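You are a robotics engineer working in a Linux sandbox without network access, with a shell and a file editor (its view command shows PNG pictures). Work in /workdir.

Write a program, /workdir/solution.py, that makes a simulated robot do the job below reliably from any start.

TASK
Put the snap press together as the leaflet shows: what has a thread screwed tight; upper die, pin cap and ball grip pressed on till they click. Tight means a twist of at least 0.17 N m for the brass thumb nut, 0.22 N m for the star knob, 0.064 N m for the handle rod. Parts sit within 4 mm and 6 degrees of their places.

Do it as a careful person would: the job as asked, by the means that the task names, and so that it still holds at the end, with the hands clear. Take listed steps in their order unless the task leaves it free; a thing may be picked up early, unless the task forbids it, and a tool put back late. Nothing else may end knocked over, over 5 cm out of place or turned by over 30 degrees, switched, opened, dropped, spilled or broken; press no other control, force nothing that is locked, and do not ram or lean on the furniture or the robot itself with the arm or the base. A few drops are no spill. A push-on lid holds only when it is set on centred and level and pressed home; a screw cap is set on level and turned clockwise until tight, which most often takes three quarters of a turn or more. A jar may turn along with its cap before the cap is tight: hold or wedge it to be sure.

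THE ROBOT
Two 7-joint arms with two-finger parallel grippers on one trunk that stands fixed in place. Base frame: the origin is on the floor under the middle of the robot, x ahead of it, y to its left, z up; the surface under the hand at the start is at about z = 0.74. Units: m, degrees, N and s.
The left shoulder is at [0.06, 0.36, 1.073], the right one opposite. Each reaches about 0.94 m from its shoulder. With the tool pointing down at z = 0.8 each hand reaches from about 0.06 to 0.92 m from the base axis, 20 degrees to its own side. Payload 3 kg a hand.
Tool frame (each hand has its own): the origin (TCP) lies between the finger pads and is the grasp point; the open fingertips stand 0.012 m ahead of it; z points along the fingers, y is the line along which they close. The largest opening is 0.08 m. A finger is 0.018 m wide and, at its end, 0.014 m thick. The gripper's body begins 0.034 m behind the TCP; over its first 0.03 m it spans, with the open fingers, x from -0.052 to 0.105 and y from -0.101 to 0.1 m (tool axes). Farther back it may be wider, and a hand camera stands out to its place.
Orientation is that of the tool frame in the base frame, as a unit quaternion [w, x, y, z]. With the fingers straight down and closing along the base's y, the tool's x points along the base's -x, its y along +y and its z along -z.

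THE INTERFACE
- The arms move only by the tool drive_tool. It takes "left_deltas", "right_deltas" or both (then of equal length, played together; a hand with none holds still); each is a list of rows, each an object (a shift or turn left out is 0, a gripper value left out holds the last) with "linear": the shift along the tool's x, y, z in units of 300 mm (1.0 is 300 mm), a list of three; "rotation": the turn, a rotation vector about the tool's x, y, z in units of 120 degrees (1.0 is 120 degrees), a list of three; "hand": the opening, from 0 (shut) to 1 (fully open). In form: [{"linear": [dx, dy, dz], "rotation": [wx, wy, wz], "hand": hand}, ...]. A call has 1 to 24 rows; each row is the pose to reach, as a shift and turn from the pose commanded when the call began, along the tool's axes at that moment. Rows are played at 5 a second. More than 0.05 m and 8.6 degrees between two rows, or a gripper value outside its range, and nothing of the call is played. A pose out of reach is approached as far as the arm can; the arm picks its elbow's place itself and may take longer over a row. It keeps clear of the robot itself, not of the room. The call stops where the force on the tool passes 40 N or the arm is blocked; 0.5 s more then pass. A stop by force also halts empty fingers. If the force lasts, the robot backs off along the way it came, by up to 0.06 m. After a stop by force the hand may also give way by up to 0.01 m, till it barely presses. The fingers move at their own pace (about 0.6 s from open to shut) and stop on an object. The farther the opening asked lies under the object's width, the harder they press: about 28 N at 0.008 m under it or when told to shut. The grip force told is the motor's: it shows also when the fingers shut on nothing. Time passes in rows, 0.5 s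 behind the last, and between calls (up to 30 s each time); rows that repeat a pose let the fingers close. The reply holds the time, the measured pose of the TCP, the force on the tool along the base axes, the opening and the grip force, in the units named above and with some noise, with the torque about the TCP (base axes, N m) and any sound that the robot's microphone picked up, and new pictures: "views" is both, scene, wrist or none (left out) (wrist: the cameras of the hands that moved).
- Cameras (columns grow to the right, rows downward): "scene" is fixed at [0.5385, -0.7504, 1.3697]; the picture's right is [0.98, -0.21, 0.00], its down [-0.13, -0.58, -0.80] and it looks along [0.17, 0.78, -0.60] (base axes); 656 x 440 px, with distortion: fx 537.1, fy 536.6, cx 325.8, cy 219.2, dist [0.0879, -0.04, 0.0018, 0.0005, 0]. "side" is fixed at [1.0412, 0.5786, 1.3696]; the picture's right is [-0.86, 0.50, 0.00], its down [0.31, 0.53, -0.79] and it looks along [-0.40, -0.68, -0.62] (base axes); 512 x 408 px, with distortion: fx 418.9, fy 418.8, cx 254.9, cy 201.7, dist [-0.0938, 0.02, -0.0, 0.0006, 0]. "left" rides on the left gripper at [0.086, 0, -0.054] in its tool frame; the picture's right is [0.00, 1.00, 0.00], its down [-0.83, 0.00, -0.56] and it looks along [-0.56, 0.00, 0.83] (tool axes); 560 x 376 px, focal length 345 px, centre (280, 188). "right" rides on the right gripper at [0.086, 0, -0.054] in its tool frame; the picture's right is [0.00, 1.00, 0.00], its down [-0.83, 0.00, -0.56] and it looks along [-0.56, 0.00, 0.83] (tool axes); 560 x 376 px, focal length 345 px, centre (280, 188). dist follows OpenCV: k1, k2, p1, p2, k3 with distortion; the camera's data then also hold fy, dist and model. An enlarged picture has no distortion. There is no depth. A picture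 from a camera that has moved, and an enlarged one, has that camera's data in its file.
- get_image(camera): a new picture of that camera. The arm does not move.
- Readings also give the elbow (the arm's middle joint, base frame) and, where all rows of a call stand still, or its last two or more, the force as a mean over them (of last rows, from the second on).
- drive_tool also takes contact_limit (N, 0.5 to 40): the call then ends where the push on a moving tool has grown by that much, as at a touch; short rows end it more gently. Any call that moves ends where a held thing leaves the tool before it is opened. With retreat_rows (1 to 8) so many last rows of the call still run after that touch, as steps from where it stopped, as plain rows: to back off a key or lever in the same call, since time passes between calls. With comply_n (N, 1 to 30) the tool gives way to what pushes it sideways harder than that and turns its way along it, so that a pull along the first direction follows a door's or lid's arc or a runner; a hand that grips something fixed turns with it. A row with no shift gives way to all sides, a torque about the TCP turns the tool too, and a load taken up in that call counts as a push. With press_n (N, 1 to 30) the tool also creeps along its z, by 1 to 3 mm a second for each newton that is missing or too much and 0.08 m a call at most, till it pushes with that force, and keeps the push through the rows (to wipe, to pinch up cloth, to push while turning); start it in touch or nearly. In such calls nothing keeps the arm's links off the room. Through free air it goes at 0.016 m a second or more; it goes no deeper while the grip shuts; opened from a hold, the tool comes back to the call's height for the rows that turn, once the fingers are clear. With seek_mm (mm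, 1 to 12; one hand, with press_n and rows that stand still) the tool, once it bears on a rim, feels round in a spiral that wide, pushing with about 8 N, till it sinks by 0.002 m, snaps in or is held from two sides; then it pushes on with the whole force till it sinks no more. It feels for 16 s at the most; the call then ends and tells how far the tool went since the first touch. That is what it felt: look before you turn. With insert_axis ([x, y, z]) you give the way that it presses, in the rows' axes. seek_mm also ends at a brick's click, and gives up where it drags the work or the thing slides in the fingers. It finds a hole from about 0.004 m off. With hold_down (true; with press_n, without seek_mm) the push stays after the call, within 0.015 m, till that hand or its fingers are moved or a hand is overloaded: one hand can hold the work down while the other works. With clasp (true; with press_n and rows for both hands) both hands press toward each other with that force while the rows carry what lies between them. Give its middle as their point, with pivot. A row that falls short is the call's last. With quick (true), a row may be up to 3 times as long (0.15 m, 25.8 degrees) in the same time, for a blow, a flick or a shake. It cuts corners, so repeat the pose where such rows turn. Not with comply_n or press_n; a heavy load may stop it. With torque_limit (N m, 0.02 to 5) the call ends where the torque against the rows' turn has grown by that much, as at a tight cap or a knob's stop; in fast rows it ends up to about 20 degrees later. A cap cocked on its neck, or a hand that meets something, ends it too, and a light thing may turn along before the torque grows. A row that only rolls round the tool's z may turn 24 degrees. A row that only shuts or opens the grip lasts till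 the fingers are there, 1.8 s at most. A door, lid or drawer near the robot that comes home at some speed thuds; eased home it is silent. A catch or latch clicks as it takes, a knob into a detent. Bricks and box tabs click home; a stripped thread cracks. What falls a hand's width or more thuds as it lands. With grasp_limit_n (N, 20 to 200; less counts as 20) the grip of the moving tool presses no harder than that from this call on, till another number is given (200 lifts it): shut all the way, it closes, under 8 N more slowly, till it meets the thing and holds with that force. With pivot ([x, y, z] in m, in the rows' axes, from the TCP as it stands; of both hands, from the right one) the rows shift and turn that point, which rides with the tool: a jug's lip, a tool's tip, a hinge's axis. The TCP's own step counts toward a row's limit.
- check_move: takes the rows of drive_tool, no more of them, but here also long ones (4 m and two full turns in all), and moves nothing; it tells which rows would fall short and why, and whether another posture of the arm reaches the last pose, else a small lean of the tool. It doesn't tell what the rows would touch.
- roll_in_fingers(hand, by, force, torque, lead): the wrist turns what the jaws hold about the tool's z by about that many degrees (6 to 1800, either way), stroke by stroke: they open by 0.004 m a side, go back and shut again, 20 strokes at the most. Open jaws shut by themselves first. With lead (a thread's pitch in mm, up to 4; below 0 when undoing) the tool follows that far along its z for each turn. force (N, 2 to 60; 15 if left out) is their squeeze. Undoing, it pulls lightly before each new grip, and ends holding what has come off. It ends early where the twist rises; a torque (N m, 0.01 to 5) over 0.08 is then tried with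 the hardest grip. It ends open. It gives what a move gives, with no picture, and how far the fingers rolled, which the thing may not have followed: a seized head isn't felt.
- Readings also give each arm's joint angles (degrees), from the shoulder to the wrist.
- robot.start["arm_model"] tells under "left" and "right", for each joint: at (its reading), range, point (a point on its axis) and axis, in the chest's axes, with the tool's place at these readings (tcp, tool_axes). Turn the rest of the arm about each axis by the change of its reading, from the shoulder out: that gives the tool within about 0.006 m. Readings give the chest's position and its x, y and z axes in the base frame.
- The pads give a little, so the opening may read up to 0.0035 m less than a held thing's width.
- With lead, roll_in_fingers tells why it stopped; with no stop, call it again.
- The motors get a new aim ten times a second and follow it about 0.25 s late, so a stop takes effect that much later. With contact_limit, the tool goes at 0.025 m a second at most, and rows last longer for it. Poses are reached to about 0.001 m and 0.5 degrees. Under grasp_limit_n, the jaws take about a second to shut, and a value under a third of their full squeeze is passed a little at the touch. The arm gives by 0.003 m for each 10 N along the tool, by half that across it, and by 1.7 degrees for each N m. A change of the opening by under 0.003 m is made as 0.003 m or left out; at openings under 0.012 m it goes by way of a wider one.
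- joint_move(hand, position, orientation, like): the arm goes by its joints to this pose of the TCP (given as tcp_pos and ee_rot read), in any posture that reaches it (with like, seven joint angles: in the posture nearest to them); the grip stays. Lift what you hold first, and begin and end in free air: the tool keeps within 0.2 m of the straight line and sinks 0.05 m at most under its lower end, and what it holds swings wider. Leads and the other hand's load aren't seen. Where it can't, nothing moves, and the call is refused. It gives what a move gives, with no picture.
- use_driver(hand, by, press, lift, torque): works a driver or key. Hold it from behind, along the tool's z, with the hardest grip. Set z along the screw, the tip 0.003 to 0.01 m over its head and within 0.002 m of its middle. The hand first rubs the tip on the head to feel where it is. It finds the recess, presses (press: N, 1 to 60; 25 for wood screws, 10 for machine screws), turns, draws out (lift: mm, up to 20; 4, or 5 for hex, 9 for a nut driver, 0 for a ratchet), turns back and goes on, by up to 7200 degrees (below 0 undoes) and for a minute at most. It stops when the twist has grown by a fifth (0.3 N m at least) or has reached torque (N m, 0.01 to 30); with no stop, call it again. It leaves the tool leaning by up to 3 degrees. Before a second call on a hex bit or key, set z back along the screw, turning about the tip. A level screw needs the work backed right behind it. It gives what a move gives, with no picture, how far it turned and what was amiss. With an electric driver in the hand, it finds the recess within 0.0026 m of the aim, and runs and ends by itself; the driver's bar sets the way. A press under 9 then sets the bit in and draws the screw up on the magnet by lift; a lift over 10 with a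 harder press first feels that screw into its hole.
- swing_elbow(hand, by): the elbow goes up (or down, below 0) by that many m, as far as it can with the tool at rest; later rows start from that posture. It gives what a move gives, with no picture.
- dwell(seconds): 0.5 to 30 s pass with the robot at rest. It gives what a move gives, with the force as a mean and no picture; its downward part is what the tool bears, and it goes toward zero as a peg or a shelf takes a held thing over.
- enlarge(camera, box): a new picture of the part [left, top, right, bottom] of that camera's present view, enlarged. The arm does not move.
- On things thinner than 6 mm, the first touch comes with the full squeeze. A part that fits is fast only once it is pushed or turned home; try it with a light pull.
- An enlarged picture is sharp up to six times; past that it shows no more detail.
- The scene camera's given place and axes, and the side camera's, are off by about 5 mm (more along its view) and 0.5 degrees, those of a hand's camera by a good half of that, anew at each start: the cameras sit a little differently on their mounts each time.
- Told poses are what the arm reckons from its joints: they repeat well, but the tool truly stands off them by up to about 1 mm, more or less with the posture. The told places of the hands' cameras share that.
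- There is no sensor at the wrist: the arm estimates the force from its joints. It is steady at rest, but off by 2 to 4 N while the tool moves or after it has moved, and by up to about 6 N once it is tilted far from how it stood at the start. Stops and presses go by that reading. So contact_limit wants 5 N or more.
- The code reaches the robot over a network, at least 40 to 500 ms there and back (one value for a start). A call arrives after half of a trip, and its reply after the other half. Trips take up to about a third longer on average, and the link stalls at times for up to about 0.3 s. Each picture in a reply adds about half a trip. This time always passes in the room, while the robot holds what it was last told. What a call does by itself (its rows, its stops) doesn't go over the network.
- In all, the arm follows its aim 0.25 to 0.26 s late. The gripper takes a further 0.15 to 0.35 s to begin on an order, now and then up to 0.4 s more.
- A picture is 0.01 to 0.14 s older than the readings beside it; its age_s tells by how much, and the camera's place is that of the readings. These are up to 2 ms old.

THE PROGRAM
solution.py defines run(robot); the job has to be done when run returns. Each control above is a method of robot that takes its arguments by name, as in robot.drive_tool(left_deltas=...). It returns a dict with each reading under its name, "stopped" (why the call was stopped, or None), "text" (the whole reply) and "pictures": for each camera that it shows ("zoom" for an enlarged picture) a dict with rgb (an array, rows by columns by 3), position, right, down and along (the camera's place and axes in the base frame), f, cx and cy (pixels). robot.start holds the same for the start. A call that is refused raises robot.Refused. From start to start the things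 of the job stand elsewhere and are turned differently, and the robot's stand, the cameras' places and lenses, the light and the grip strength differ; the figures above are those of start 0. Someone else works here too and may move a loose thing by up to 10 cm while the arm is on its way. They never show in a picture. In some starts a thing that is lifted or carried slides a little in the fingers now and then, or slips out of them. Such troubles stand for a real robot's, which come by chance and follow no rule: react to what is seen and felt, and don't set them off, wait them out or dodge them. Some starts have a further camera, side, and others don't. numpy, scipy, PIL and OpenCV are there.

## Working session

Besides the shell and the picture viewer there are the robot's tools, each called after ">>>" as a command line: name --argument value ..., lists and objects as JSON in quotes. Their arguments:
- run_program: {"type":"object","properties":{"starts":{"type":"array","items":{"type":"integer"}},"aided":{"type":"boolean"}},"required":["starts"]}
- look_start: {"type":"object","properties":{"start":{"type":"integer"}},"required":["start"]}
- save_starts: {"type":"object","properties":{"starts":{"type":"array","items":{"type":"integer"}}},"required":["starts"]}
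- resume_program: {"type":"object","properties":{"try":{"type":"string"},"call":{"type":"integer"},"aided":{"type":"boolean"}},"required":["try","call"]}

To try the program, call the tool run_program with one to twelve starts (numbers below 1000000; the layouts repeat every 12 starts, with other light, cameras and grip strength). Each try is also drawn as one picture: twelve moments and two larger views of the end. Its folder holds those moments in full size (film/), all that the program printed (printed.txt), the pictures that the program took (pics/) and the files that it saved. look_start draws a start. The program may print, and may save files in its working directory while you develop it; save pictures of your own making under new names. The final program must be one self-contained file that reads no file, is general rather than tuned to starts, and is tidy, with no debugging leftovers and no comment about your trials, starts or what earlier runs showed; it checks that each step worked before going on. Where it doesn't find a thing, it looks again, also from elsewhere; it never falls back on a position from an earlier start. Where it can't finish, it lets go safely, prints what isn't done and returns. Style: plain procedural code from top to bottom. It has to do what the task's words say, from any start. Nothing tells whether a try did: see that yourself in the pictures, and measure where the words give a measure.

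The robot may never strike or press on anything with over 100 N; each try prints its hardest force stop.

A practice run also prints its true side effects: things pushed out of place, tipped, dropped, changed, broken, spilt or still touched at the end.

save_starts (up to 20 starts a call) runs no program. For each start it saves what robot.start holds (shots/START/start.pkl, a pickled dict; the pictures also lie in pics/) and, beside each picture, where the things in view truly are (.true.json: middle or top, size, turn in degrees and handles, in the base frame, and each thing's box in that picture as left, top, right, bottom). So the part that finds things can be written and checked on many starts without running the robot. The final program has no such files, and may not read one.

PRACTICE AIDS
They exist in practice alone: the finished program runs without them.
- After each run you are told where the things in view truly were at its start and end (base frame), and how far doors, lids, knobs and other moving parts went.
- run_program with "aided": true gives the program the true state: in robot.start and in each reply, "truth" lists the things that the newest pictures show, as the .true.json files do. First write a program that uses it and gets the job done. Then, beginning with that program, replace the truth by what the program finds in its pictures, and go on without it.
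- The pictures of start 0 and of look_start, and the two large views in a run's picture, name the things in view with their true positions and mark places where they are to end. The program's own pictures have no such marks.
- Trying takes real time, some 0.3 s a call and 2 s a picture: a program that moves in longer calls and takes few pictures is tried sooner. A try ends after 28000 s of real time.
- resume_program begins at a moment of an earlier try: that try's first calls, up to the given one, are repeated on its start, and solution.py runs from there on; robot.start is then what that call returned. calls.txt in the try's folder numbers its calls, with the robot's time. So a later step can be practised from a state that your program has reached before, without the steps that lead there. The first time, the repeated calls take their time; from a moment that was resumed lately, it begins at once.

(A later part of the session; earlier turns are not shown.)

```bash
cd /workdir && cat src/a_geom.py src/b_parts.py
```

```text
"""Assembles the hand snap press in the order of its leaflet.

Lengths are in mm, angles in degrees, poses are 4 x 4 matrices in the robot's base frame.
Parts are found by fitting their drawn outlines to the pictures of the hand cameras.
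"""
import itertools
from types import SimpleNamespace

import cv2
import numpy as np
from scipy.spatial import ConvexHull
from scipy.spatial.transform import Rotation

# ---------------------------------------------------------------- poses

X, Y, Z = np.eye(3)


def shift(x=0.0, y=0.0, z=0.0):
    pose = np.eye(4)
    pose[:3, 3] = x, y, z
    return pose


def turn(x=0.0, y=0.0, z=0.0):
    pose = np.eye(4)
    pose[:3, :3] = cv2.Rodrigues(np.radians([x, y, z]))[0]
    return pose


def inv(pose):
    back = np.eye(4)
    back[:3, :3] = pose[:3, :3].T
    back[:3, 3] = -pose[:3, 3] @ pose[:3, :3]
    return back


def apply(pose, points):
    return np.asarray(points, float) @ pose[:3, :3].T + pose[:3, 3]


def rotvec(pose):
    return Rotation.from_matrix(pose[:3, :3]).as_rotvec(degrees=True)


def norm(vectors):
    return np.linalg.norm(vectors, axis=-1)


def unit(vectors):
    return vectors / np.maximum(norm(vectors), 1e-12)[..., None]


def wrap(angle, period=360):
    return (angle + period / 2) % period - period / 2


def yaw_of(pose):
    return np.degrees(np.arctan2(pose[1, 0], pose[0, 0]))


def angle_between(a, b):
    return np.degrees(np.arctan2(norm(np.cross(a, b)), np.dot(a, b)))


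def placed(pose, position):
    """The same orientation at another position."""
    moved = pose.copy()
    moved[:3, 3] = position
    return moved


def swing(a, b):
    """The least turn that takes direction a to direction b."""
    return turn(*(unit(np.cross(a, b)) * angle_between(a, b)))


def blend(a, b, share):
    return placed(a @ turn(*(rotvec(inv(a) @ b) * share)), a[:3, 3] + (b[:3, 3] - a[:3, 3]) * share)


# ---------------------------------------------------------------- shapes
# A shape is a union of convex pieces, plus rims (of holes) drawn on their faces.

def circle(radius, z, sides=40):
    angles = np.arange(sides) * 2 * np.pi / sides
    return np.c_[radius * np.cos(angles), radius * np.sin(angles), np.full(sides, float(z))]


def square(half, z):
    return np.array([[half, half, z], [-half, half, z], [-half, -half, z], [half, -half, z]], float)


def lathe(*profile, section=circle):
    """Corners of the convex piece with the given (radius, height) sections."""
    return np.vstack([section(radius, z) for radius, z in profile])


def box(xs, ys, zs):
    return np.array(list(itertools.product(xs, ys, zs)), float)


def rounded(xs, ys, radii, z, inset=0.0):
    """A rectangle with round corners; radii go anticlockwise from the +x +y corner."""
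    corners = []
    for k, (x, y) in enumerate([(1, 1), (0, 1), (0, 0), (1, 0)]):
        arc = np.radians(np.linspace(90 * k, 90 * k + 90, 7))
        middle = xs[x] + (1 - 2 * x) * radii[k], ys[y] + (1 - 2 * y) * radii[k], z
        corners.append(middle + (radii[k] - inset) * np.c_[np.cos(arc), np.sin(arc), 0 * arc])
    return np.vstack(corners)


def along_edges(starts, ends, spacing):
    """Points spread evenly along edges, and the edge that each lies on."""
    counts = np.maximum(1, np.round(norm(ends - starts) / spacing)).astype(int)
    edge = np.repeat(np.arange(len(starts)), counts)
    share = (np.arange(len(edge)) - np.repeat(np.cumsum(counts) - counts, counts) + 0.5) / counts[edge]
    return starts[edge] + (ends - starts)[edge] * share[:, None], edge, (norm(ends - starts) / counts)[edge]


def depth_outside(shape, points):
    """About how far each point (in the shape's frame) lies outside it; below 0 is inside."""
    return np.min([(points @ planes[:, :3].T + planes[:, 3]).max(-1) for planes in shape.planes], axis=0)


def make_shape(pieces, rims=(), spacing=1.0):
    """pieces: (tone, corners); rims: (closed line, normal of the face that it lies on)."""
    shape = SimpleNamespace(tones=[tone for tone, _ in pieces], corners=[c for _, c in pieces], planes=[])
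    edges = []
    for corners in shape.corners:
        hull = ConvexHull(corners)
        shape.planes.append(hull.equations[np.unique(hull.equations.round(4), axis=0, return_index=True)[1]])
        normals = hull.equations[:, :3]
        for k in range(3):
            other = hull.neighbors[:, k]
            real = (other > np.arange(len(other))) & ((normals * normals[other]).sum(1) < 0.99999)
            ends = [corners[hull.simplices[real, (k + i) % 3]] for i in (1, 2)]
            edges.append(np.stack(ends + [normals[real], normals[other[real]]], 1))
    solid_edges = sum(len(e) for e in edges)
    for line, normal in rims:
        edges.append(np.stack([line, np.roll(line, 1, 0), 0 * line + normal, 0 * line + normal], 1))
    starts, ends, side_a, side_b = np.vstack(edges).transpose(1, 0, 2)
    points, edge, length = along_edges(starts, ends, spacing)
    tangent, side_a, side_b = unit(ends - starts)[edge], side_a[edge], side_b[edge]
    rim = edge >= solid_edges
    sharp = rim | ((side_a * side_b).sum(1) < np.cos(np.radians(33)))
    around = [np.cos(a) * side_a + np.sin(a) * np.cross(tangent, side_a) for a in np.radians(np.arange(15, 360, 30))]
    filled = sum(depth_outside(shape, points + 0.1 * way) < 0 for way in around)
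    keep = rim | ((filled < 12) & ~(sharp & (filled == 6)))     # neither buried nor a flush seam
    shape.points, shape.tangent, shape.length = points[keep], tangent[keep], length[keep]
    shape.side_a, shape.side_b, shape.sharp = side_a[keep], side_b[keep], sharp[keep]
    every = np.vstack(shape.corners)
    shape.low, shape.high = every.min(0), every.max(0)
    shape.middle = (shape.low + shape.high) / 2
    shape.radius = norm(every - shape.middle).max()
    return shape


# ---------------------------------------------------------------- the kit
# Each part's frame: origin in the middle of its foot, z up as it is laid out, x toward the press's back.

SIDEWAYS = turn(x=90)
RAM_X, COLUMN_X, STUD_X, STUD_Y = -45.0, 50.0, -13.0, 52.0      # on the base
HEAD_X, PIVOT_X, PIVOT_Z = 3.0, -9.1, 82.2                      # the head on the base; the pivot in the head
LEVER_HOLE_X, LEVER_STUD_X = 22.0, -10.0


def peg(radius, bottom, top, low_chamfer=0.0, chamfer=0.0):
    profile = [(radius - low_chamfer, bottom), (radius, bottom + low_chamfer),
               (radius, top - chamfer), (radius - chamfer, top)]
    return lathe(*dict.fromkeys(profile))


def cross_holes(x, half_width, z, radius):
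    return [(apply(shift(x, s * half_width, z) @ SIDEWAYS, circle(radius, 0)), s * Y) for s in (-1, 1)]


def make_base():
    fillet = [(3, 0)] + [(16.5 + 3.3 * np.sin(a), 3.3 - 3.3 * np.cos(a)) for a in np.radians([0, 22, 45, 68, 90])]
    plate = np.vstack([rounded((-85, 85), (-85, 85), [14] * 4, z, inset) for z, inset in fillet])
    return make_shape(
        [("green", plate), ("green", peg(17.8, 19.8, 30.8) + RAM_X * X),
         ("green", lathe((24, 19.8), (18, 62.6), section=square) + COLUMN_X * X),
         ("steel", lathe((10, 62.6), (10, 131.8), (8, 133.9), section=square) + COLUMN_X * X),
         ("steel", peg(3.85, 133.9, 155.7, chamfer=1) + COLUMN_X * X)]
        + [("steel", peg(2.85, 19.8, 41.6, chamfer=0.8) + (STUD_X, y, 0)) for y in (-STUD_Y, STUD_Y)],
        [(circle(9.8, 30.8) + RAM_X * X, Z), (box((-79.6, -68.4), (-35.1, 35.1), (19.8,))[[0, 1, 3, 2]], Z)], 2)


def make_head():
    nose, across = (RAM_X - HEAD_X) * X, (-17.95, 17.95)
    neck = np.vstack([box((-22.9,), across, (0, 34.8)), box((-38,), (-12, 12), (0, 34.8))])
    pieces = [box((-22.9, 65), across, (0, 34.8)), neck, peg(17.9, 0, 34.8) + nose, peg(15.65, 34.8, 37.7) + nose,
              box((-22.9, 3.8), across, (34.8, 69.5)), box((3.8, 7.8), (-17.7, 17.7), (34.8, 87.6)),
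              box((-22.9, 3.8), (8.7, 17.95), (69.5, 94.7)), box((-22.9, 3.8), (-17.95, -8.7), (69.5, 94.7))]
    rims = [(circle(13.3, 37.7) + nose, Z), (square(10.15, 34.8) + (COLUMN_X - HEAD_X) * X, Z)]
    return make_shape([("green", p) for p in pieces], rims + cross_holes(PIVOT_X, 17.95, PIVOT_Z, 4.25), 1.2)


def make_lever():
    body = np.vstack([apply(SIDEWAYS, rounded((-33.95, 33.95), (0, 24), [6, 8, 5, 5], y)) for y in (-8, 8)])
    return make_shape([("black", body), ("steel", peg(3.95, 24, 36, chamfer=1) + LEVER_STUD_X * X)],
                      cross_holes(LEVER_HOLE_X, 8, 12, 4.25))


def make_knob():
    arc = np.radians(np.arange(-30, 31, 7.5))
    edge = np.vstack([[0, 0], (16 + 1.05 * np.cos(6 * arc))[:, None] * np.c_[np.cos(arc), np.sin(arc)]])
    lobe = np.vstack([np.c_[edge, np.full(len(edge), z)] for z in (9.2, 20.5)])
    return make_shape([("black", peg(9, 0, 9.2))] + [("black", apply(turn(z=a), lobe)) for a in range(0, 360, 60)],
                      [(circle(4.3, 20.5), Z)])


def make_spring():
    return make_shape([("steel", lathe((10.4, 0), (11.1, 0.3), (11.4, 1), (11.4, 23), (11.1, 23.7), (10.4, 24)))])


def turned(tone, *pieces, bore=None):
    return make_shape([(tone, p) for p in pieces], [(circle(bore, pieces[-1][:, 2].max()), Z)] if bore else [], 0.7)


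SHAPES = {
    "base": make_base(), "head": make_head(), "lever": make_lever(), "knob": make_knob(), "spring": make_spring(),
    "rack": make_shape([("wood", box((-22, 22), (-95, 95), (0, 25.8)))], spacing=2),
    "fence": make_shape([("steel", box((-10.9, 10.9), (-69.9, 69.9), (0, 9.9)))],
                        [(circle(3.45, 9.9) + y * Y, Z) for y in (-STUD_Y, STUD_Y)]),
    "spacer": make_shape([("black", lathe((14, 0), (14, 35), section=square))], [(square(11.45, 35), Z)]),
    "holder": turned("steel", peg(9.5, 0, 12, low_chamfer=0.9), peg(15, 12, 21.6, chamfer=0.45), bore=5.35),
    "nut": turned("brass", peg(7.6, 0, 5.5), peg(12.37, 5.5, 14.2, chamfer=0.4), bore=3.75),
    "collar": turned("steel", peg(16.5, 0, 7.8, chamfer=0.45), bore=5.35),
    "cap": turned("black", peg(8, 0, 14, chamfer=0.5)),
    "ram": turned("steel", peg(12.5, 0, 9.9, low_chamfer=0.9), peg(7.97, 9.9, 79.9, chamfer=1.2), bore=4.7),
    "ball": turned("red", lathe(*[(16 * np.cos(a), 13.3 + 16 * np.sin(a)) for a in np.radians(range(-56, 89, 8))])),
    "lower die": turned("black", peg(4, 0, 9, low_chamfer=0.8), peg(8.5, 9, 21, chamfer=0.5)),
    "upper die": turned("brass", peg(3.5, 0, 10, low_chamfer=0.8), peg(6.5, 10, 24, chamfer=2),
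                        lathe((2, 24), (1.1, 26))),
    "pin": turned("steel", peg(4, 0, 46, low_chamfer=1.5), peg(8, 46, 56, chamfer=1)),
    "rod": turned("steel", peg(7, 0, 64.8, chamfer=0.5), peg(4, 64.8, 77, chamfer=1)),
}

# The hand in its tool frame; the finger is the +y one, shut.
FINGERTIP = 12.3
PAD_OUTLINE = [(s * x, z) for s in (-1, 1) for x, z in ((8.75, -5.7), (8.7, 8.2), (7.6, 10.9), (5.2, FINGERTIP))]
FINGER = make_shape(
    [("black", np.array([(x, y, z) for x, z in PAD_OUTLINE for y in (0, 9.8)])),
     ("steel", np.array([(x, y, z) for x, z in PAD_OUTLINE for y in (9.95, 14.9)])),
     ("steel", np.vstack([box((-8.8, 8.8), (9, 14.9), (-5.7,)), box((-10.3, 10.3), (18.5, 26.5), (-23,))])),
     ("steel", box((-10.5, 10.5), (12.5, 26.5), (-34, -23)))], spacing=0.5)
HAND = make_shape(
    [("steel", np.vstack([box((-20, 20), (-102, 102), (-34,)), box((-30, 30), (-104, 104), (-108,))])),
     ("black", box((-52, -20), (-22, 22), (-86, -42))),
     ("black", apply(shift(95, 0, -65) @ turn(y=-34), box((-14, 14), (-17, 17), (-13, 13)))),
     ("black", np.vstack([box((28,), (-8, 8), (-103, -90)), box((85,), (-8, 8), (-78, -64))])),
     ("steel", np.vstack([circle(98, z, 12) for z in (-112, -150)])),
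     ("steel", np.vstack([circle(50, z, 12) for z in (-108, -295)]))], spacing=4)


def fingers(tool, width):
    return [(FINGER, tool @ turn(z=a) @ shift(y=width / 2)) for a in (0, 180)]
```

```bash
cd /workdir && cat src/c_fit.py src/d_arm.py dev/hooks.py dev/lib.py dev/build.sh
```

```text
# ---------------------------------------------------------------- outlines in pictures

def camera_pose(view):
    return view.told @ MOUNT[view.hand]


def project(view, points, camera=None):
    local = apply(inv(camera_pose(view) if camera is None else camera), points)
    return local[..., :2] / np.maximum(local[..., 2:], 1.0) * view.f + view.centre


def in_frame(view, pixels, margin=3):
    height, width = view.image.shape[:2]
    return ((pixels >= margin) & (pixels <= (width - 1 - margin, height - 1 - margin))).all(-1)


def sample(image, pixels):
    """Image values at an (n, m, 2) array of pixel positions."""
    return cv2.remap(image, pixels.astype(np.float32), None, cv2.INTER_LINEAR)


def hidden(points, eye, bodies):
    """Which points cannot be seen from the eye because one of the (shape, pose) bodies is in the way."""
    covered = np.zeros(len(points), bool)
    for shape, pose in bodies:
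        local, source = apply(inv(pose), points), apply(inv(pose), eye)
        way = unit(source - local)
        for corners, planes in zip(shape.corners, shape.planes):
            middle = corners.mean(0)
            near = np.flatnonzero(~covered & (norm(np.cross(middle - local, way)) < norm(corners - middle).max()))
            height = local[near] @ planes[:, :3].T + planes[:, 3] + 0.05
            rate = way[near] @ planes[:, :3].T + 1e-9
            reach = -height / rate
            enter = np.where(rate < 0, reach, 0).max(1, initial=0)
            leave = np.where(rate > 0, reach, np.inf).min(1)
            covered[near] = (enter < leave) & (enter < norm(source - local[near]))
    return covered


def outline(view, shape, pose, others=(), most=400):
    """The shape's visible edge points (in its frame), their pixels and the edges' normals in the picture."""
    eye = camera_pose(view)[:3, 3]
    sight = unit(apply(inv(pose), eye) - shape.points)
    face_a, face_b = (sight * shape.side_a).sum(1), (sight * shape.side_b).sum(1)
    shown = np.flatnonzero((face_a * face_b < 0) | (shape.sharp & (np.minimum(face_a, face_b) > 0.08)))
    points = apply(pose, shape.points[shown])
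    pixels = project(view, points)
    run = project(view, points + 0.1 * shape.tangent[shown] @ pose[:3, :3].T) - pixels
    drawn = np.cumsum(norm(run) * 10 * shape.length[shown] * in_frame(view, pixels))
    pick = np.flatnonzero(np.diff(np.floor(drawn / max(1.5, drawn[-1] / most)), prepend=0))
    pick = pick[~hidden(points[pick], eye, [(shape, pose), *others, *view.blockers])]
    return shape.points[shown[pick]], pixels[pick], unit(run[pick]) @ [[0, 1], [-1, 0]]


def prepare(view, rgb):
    """Gives the view its colour gradients and a field that tells how clearly an edge runs in which direction."""
    view.image = rgb.astype(np.float32)
    grey = view.image.mean(2, keepdims=True)
    smooth = cv2.GaussianBlur(grey + 1.5 * (view.image - grey), (0, 0), 0.9)
    level = cv2.GaussianBlur(grey, (0, 0), 8)[..., None] + 30
    view.dx, view.dy = (cv2.Sobel(smooth, cv2.CV_32F, i, 1 - i, scale=0.125) / level for i in (1, 0))
    xx, xy, yy = ((a * b).sum(2) for a, b in ((view.dx, view.dx), (view.dx, view.dy), (view.dy, view.dy)))
    view.grain = max(0.003, float(np.sqrt(np.percentile(xx + yy, 40))))
    view.field = np.dstack([xx - yy, 2 * xy]) / (xx + yy + (3.5 * view.grain) ** 2)[..., None]


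def doubled(normals):
    return np.stack([normals[..., 0] ** 2 - normals[..., 1] ** 2, 2 * normals[..., 0] * normals[..., 1]], -1)


def edges_across(view, pixels, normals, reach):
    """Offsets and strengths of the picture's edges along each normal; the strength is 0 where there is none."""
    steps = np.arange(-reach - 1, reach + 2)
    line = pixels[:, None] + steps[:, None] * normals[:, None]
    side = (normals @ [[0, 1], [-1, 0]])[:, None]
    dx, dy = (sum(sample(g, line + k * side) for k in (-2, 0, 2)) / 3 for g in (view.dx, view.dy))
    nx, ny = normals[:, None, None, 0], normals[:, None, None, 1]
    across, along = norm(dx * nx + dy * ny), norm(dy * nx - dx * ny)[:, 1:-1]
    before, here, after = across[:, :-2], across[:, 1:-1], across[:, 2:]
    peak = (here > before) & (here >= after) & (here > 1.6 * view.grain) & (here > 2 * along)
    offsets = steps[1:-1] + np.where(peak, 0.5 * (before - after) / np.minimum(before - 2 * here + after, -1e-9), 0)
    return offsets, peak * here / (here + 5 * view.grain)


def fit(sights, pose, spread, axes=np.eye(3), pivot=None):
    """Fits a rigid group of shapes to pictures; gives its pose and the share of its outline that was seen.

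    sights: (view, frame that the pose is given in, [(shape, pose in the group)], other bodies in the base frame).
    spread: how far the pose may be off, as three shifts along and three turns about the axes through the pivot.
    """
    spread = np.maximum(spread, 1e-3)
    shape, local = sights[0][2][0]
    centre = shift(*(apply(pose @ local, shape.middle) if pivot is None else pivot))
    centre[:3, :3] = axes

    def changed(change):
        return centre @ shift(*change[:3]) @ turn(*change[3:]) @ inv(centre) @ pose

    def outlines(change, most):
        """For each view: outline pixels, their normals, how they move with the change, and pixels per mm."""
        found, now = [], changed(change)
        for view, frame, members, others in sights:
            bodies = [(shape, frame @ now @ local) for shape, local in members]
            seen = [outline(view, *body, bodies[:k] + bodies[k + 1:] + others, most) for k, body in enumerate(bodies)]
            points = np.vstack([apply(local, s[0]) for (_, local), s in zip(members, seen)])
            if len(points) >= 10:
                pixels, normals = (np.vstack([s[k] for s in seen]) for k in (1, 2))
                moves = [project(view, apply(frame @ changed(change + d), points)) - pixels for d in np.eye(6) * 0.01]
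                scale = view.f / norm(apply(frame @ now, points.mean(0)) - view.told[:3, 3])
                found.append((view, pixels, normals, np.stack(moves) / 0.01, scale))
        return found

    def search(found):
        """The likeliest changes, by drawing ever closer round the best ones."""
        draw = np.random.default_rng(0)
        blur = max(norm(np.einsum("knd,nd,k->nk", m, n, spread)).mean() for _, _, n, m, _ in found) / 7
        best, width = np.zeros((1, 6)), 1.2
        while True:
            tries = best[draw.integers(len(best), size=1500)] + draw.normal(size=(1500, 6)) * spread * width
            tries = np.vstack([best, tries])
            score = 0
            for view, pixels, normals, moves, _ in found:
                field = cv2.GaussianBlur(view.field, (0, 0), max(blur, 0.7))
                there = pixels.astype(np.float32) + np.tensordot(tries.astype(np.float32), moves.astype(np.float32), 1)
                score = score + np.tensordot(sample(field, there), doubled(normals).astype(np.float32), 2)
            order = np.argsort(-score * np.exp(-0.008 * ((tries / spread) ** 2).sum(1)))
            best = tries[order[:40]]
            if blur < 1.5:
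                return best[0]
            blur, width = blur * 0.45, width * 0.4

    def refine(change, tolerance):
        edges = []
        for view, pixels, normals, moves, scale in outlines(change, 400):
            edges.append((np.einsum("knd,nd->nk", moves, normals), max(1.0, 0.15 * scale),
                          *edges_across(view, pixels, normals, int(3 * tolerance * max(1.0, 0.15 * scale)) + 1)))
        step, shares = np.zeros(6), [[0.0]]
        for _ in range(8 if edges else 0):
            matrix, vector, shares = np.diag(spread ** -2.0), -change / spread ** 2, []
            for rates, fuzz, offsets, strength in edges:
                closeness = np.exp(-0.5 * ((offsets - (rates @ step)[:, None]) / (tolerance * fuzz)) ** 2)
                total = (strength * closeness).sum(1)
                weight = total / (total + 0.1) / (tolerance * fuzz) ** 2 / 4
                matrix = matrix + rates.T @ (rates * weight[:, None])
                vector = vector + rates.T @ (weight * (strength * closeness * offsets).sum(1) / (total + 1e-9))
                shares.append(((strength > 0) * closeness).max(1))
            step = np.linalg.solve(matrix, vector)
        return change + step, np.concatenate(shares).mean()

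    found = outlines(np.zeros(6), 150)
    if not found:
        return pose, 0.0
    change = search(found)
    for tolerance in (2.0, 1.2, 0.8):
        change, seen = refine(change, tolerance)
    return changed(change), seen


# ---------------------------------------------------------------- moving the arms

HANDS = ("left", "right")
SIDE = {"left": 1, "right": -1}
OTHER = {"left": "right", "right": "left"}
DOWN = turn(y=180)
CAMERA = shift(86.2, 0, -54.35) @ turn(y=-34.2) @ turn(z=90)    # where it is told to be on the tool
MOUNT = {}      # hand -> the camera's true pose in its told one
ARMS = {}       # hand -> readings, and the commanded pose as aim
JOB = SimpleNamespace()


class Trouble(Exception):
    """A step did not work."""


def read(reply):
    for hand, arm in ARMS.items():
        if hand + "_tcp_pos" in reply:
            arm.pose = shift(*(1000 * np.array(reply[hand + "_tcp_pos"]) + arm.bias))
            arm.pose[:3, :3] = Rotation.from_quat(np.roll(reply[hand + "_ee_rot"], -1)).as_matrix()
            arm.width = 1000 * reply[hand + "_gripper_width"]
            arm.force, arm.torque = np.array(reply[hand + "_force"]), np.array(reply[hand + "_wrist_torque"])
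    return reply


def told_pose(picture):
    pose = shift(*(1000 * np.asarray(picture["position"])))
    pose[:3, :3] = Rotation.from_matrix(np.c_[picture["right"], picture["down"], picture["along"]]).as_matrix()
    return pose


def wake(robot):
    JOB.robot = robot
    for hand in HANDS:
        tool = told_pose(robot.start["pictures"][hand]) @ inv(CAMERA)
        shoulder = np.add(robot.start["chest position"], robot.start["arm_model"][hand]["point"][0])
        ARMS[hand] = SimpleNamespace(bias=tool[:3, 3] - 1000 * np.array(robot.start[hand + "_tcp_pos"]),
                                     aim=tool, shoulder=1000 * shoulder, holds=None, grip=None)
        MOUNT[hand] = np.eye(4)
    read(robot.start)


def play(poses, openings=None, **options):
    """One call of drive_tool: poses maps a hand to its rows' poses, openings (one a row) go to the first hand."""
    rows = {}
    for hand, path in poses.items():
        steps = [inv(ARMS[hand].aim) @ pose for pose in path]
        rows[hand + "_deltas"] = [{"linear": (s[:3, 3] / 300).tolist(), "rotation": (rotvec(s) / 120).tolist()}
                                  for s in steps]
    for row, opening in zip(next(iter(rows.values())), openings or []):
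        row["hand"] = float(np.clip(opening / 80, 0, 1))
    reply = read(JOB.robot.drive_tool(**rows, **options))
    for hand, path in poses.items():
        gave_way = reply["stopped"] or {"press_n", "comply_n"} & set(options) or "commanded pose" in reply["text"]
        ARMS[hand].aim = ARMS[hand].pose if gave_way else path[-1]
    return reply


def rows_along(start, waypoints, pace=45.0):
    """Poses along straight legs, at most pace apart, that start and end softly."""
    corners = [start, *waypoints]
    legs = [max(norm(b[:3, 3] - a[:3, 3]) / pace, norm(rotvec(inv(a) @ b)) / 8.3, 1e-6)
            for a, b in zip(corners, corners[1:])]
    poses = []
    for k, leg in enumerate(legs):
        soft_start, soft_end = int(k == 0 and leg > 0.6), int(k == len(legs) - 1 and leg > 0.6)
        full = max(0 if soft_start or soft_end else 1, int(np.ceil(leg - 0.5 * soft_start - 0.4 * soft_end)))
        shares = np.cumsum([0.5] * soft_start + [1] * full + [0.4] * soft_end)
        poses += [blend(corners[k], corners[k + 1], share / shares[-1]) for share in shares]
    return poses


def move_both(routes, opening=None, pace=45.0, rest=0, **options):
    """Moves hands along their routes together, then rests for some rows; stops at the first stop."""
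    paths = {hand: rows_along(ARMS[hand].aim, route, pace) for hand, route in routes.items()}
    count = max(map(len, paths.values())) + rest
    for first in range(0, count, 24):
        rows = range(first, min(first + 24, count))
        reply = play({hand: [path[min(k, len(path) - 1)] for k in rows] for hand, path in paths.items()},
                     None if opening is None else [opening] * len(rows), **options)
        if reply["stopped"]:
            break
    return reply


def move(hand, *route, **options):
    return move_both({hand: route}, **options)


def blank_view(hand, tool=None):
    """The geometry of the hand camera's whole picture at that pose of the tool."""
    picture = JOB.robot.start["pictures"][hand]
    return SimpleNamespace(hand=hand, told=(ARMS[hand].pose if tool is None else tool) @ CAMERA, f=picture["f"],
                           centre=np.array([picture["cx"], picture["cy"]]) - 0.5, image=picture["rgb"], blockers=[])


def photograph(hand, points=None):
    """A new view from the hand's camera, enlarged round the given points."""
    view = blank_view(hand)
    if points is None:
        picture = JOB.robot.get_image(camera=hand)["pictures"][hand]
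    else:
        size = np.array(view.image.shape[1::-1])
        pixels = np.clip(project(view, points), 0, size)
        half = size / 2 * np.clip((np.ptp(pixels, axis=0) / size).max(), 1 / 6, 1)
        middle = np.clip((pixels.min(0) + pixels.max(0)) / 2, half, size - half)
        frame = np.round(np.r_[middle - half, middle + half]).astype(int).tolist()
        picture = JOB.robot.enlarge(camera=hand, box=frame)["pictures"]["zoom"]
    view.told, view.f, view.centre = told_pose(picture), picture["f"], np.array([picture["cx"], picture["cy"]]) - 0.5
    view.tool, view.width = view.told @ inv(CAMERA), ARMS[hand].width
    other = ARMS[OTHER[hand]]
    view.blockers = fingers(view.tool, view.width) + fingers(other.pose, other.width) + [(HAND, other.pose)]
    prepare(view, picture["rgb"])
    return view


# ---- development hooks
import pickle, time
np.set_printoptions(precision=2, suppress=True, linewidth=170)
_photograph = photograph
_N = [0]
def photograph(hand, points=None, name=None):
    v = _photograph(hand, points)
    _N[0] += 1
    o = ARMS[OTHER[hand]]
    v.name = name or 'p%03d' % _N[0]
    pickle.dump(dict(hand=hand, told=v.told, f=v.f, centre=v.centre, width=v.width, other=(o.pose, o.width), mount=dict(MOUNT),
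                     png=cv2.imencode('.png', v.image.astype(np.uint8)[:, :, ::-1])[1]), open(v.name + '.view', 'wb'))
    return v
def six(T): return np.r_[T[:3, 3], rotvec(T)]
def extra(r):
    return ' | '.join(l for l in r['text'].split('\n') if not l.startswith(('left_', 'right_', 'chest', 'time_s')) and 'joints allow' not in l)
import glob,os,sys,pickle,time
for _f in sorted(glob.glob('/workdir/src/*.py')): exec(compile(open(_f).read(),_f,'exec'))
np.set_printoptions(precision=2,suppress=True,linewidth=170)
MOUNT.update(left=np.eye(4),right=np.eye(4))
def six(T): return np.r_[T[:3,3],rotvec(T)]
def load(f,mount=True):
    d=pickle.load(open(f,'rb'))
    v=SimpleNamespace(hand=d['hand'],told=d['told'],f=d['f'],centre=d['centre'],width=d['width'],name=os.path.basename(f)[:-5]); v.tool=v.told@inv(CAMERA)
    if mount: MOUNT.update(d['mount'])
    v.other=d['other']; v.blockers=fingers(v.tool,v.width)+fingers(*d['other'])+[(HAND,d['other'][0])]
    prepare(v,cv2.imdecode(d['png'],1)[:,:,::-1]); return v
def draw(v,px=(),text=''):
    im=(255*(v.image[:,:,::-1]/255.)**.6).astype(np.uint8).copy()
    for u in px: cv2.circle(im,(int(round(u[0])),int(round(u[1]))),1 if len(px)<500 else 0,(0,0,255),-1)
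    im=im[::-1,::-1].copy(); cv2.putText(im,v.name+' '+text,(3,14),0,.5,(0,255,255)); return im
def mont(ims,cols,out='/workdir/pics/m1.png',sc=1):
    ims=[cv2.resize(i,(int(560*sc),int(376*sc)),interpolation=cv2.INTER_AREA) for i in ims]
    while len(ims)%cols: ims.append(ims[0]*0)
    cv2.imwrite(out,np.vstack([np.hstack(ims[i:i+cols]) for i in range(0,len(ims),cols)]))
def last(): return sorted(glob.glob('/workdir/runs/*'))[-1]
#!/bin/bash
cd /workdir; cat src/*.py "$@" > solution.py; python3 -m py_compile solution.py
```

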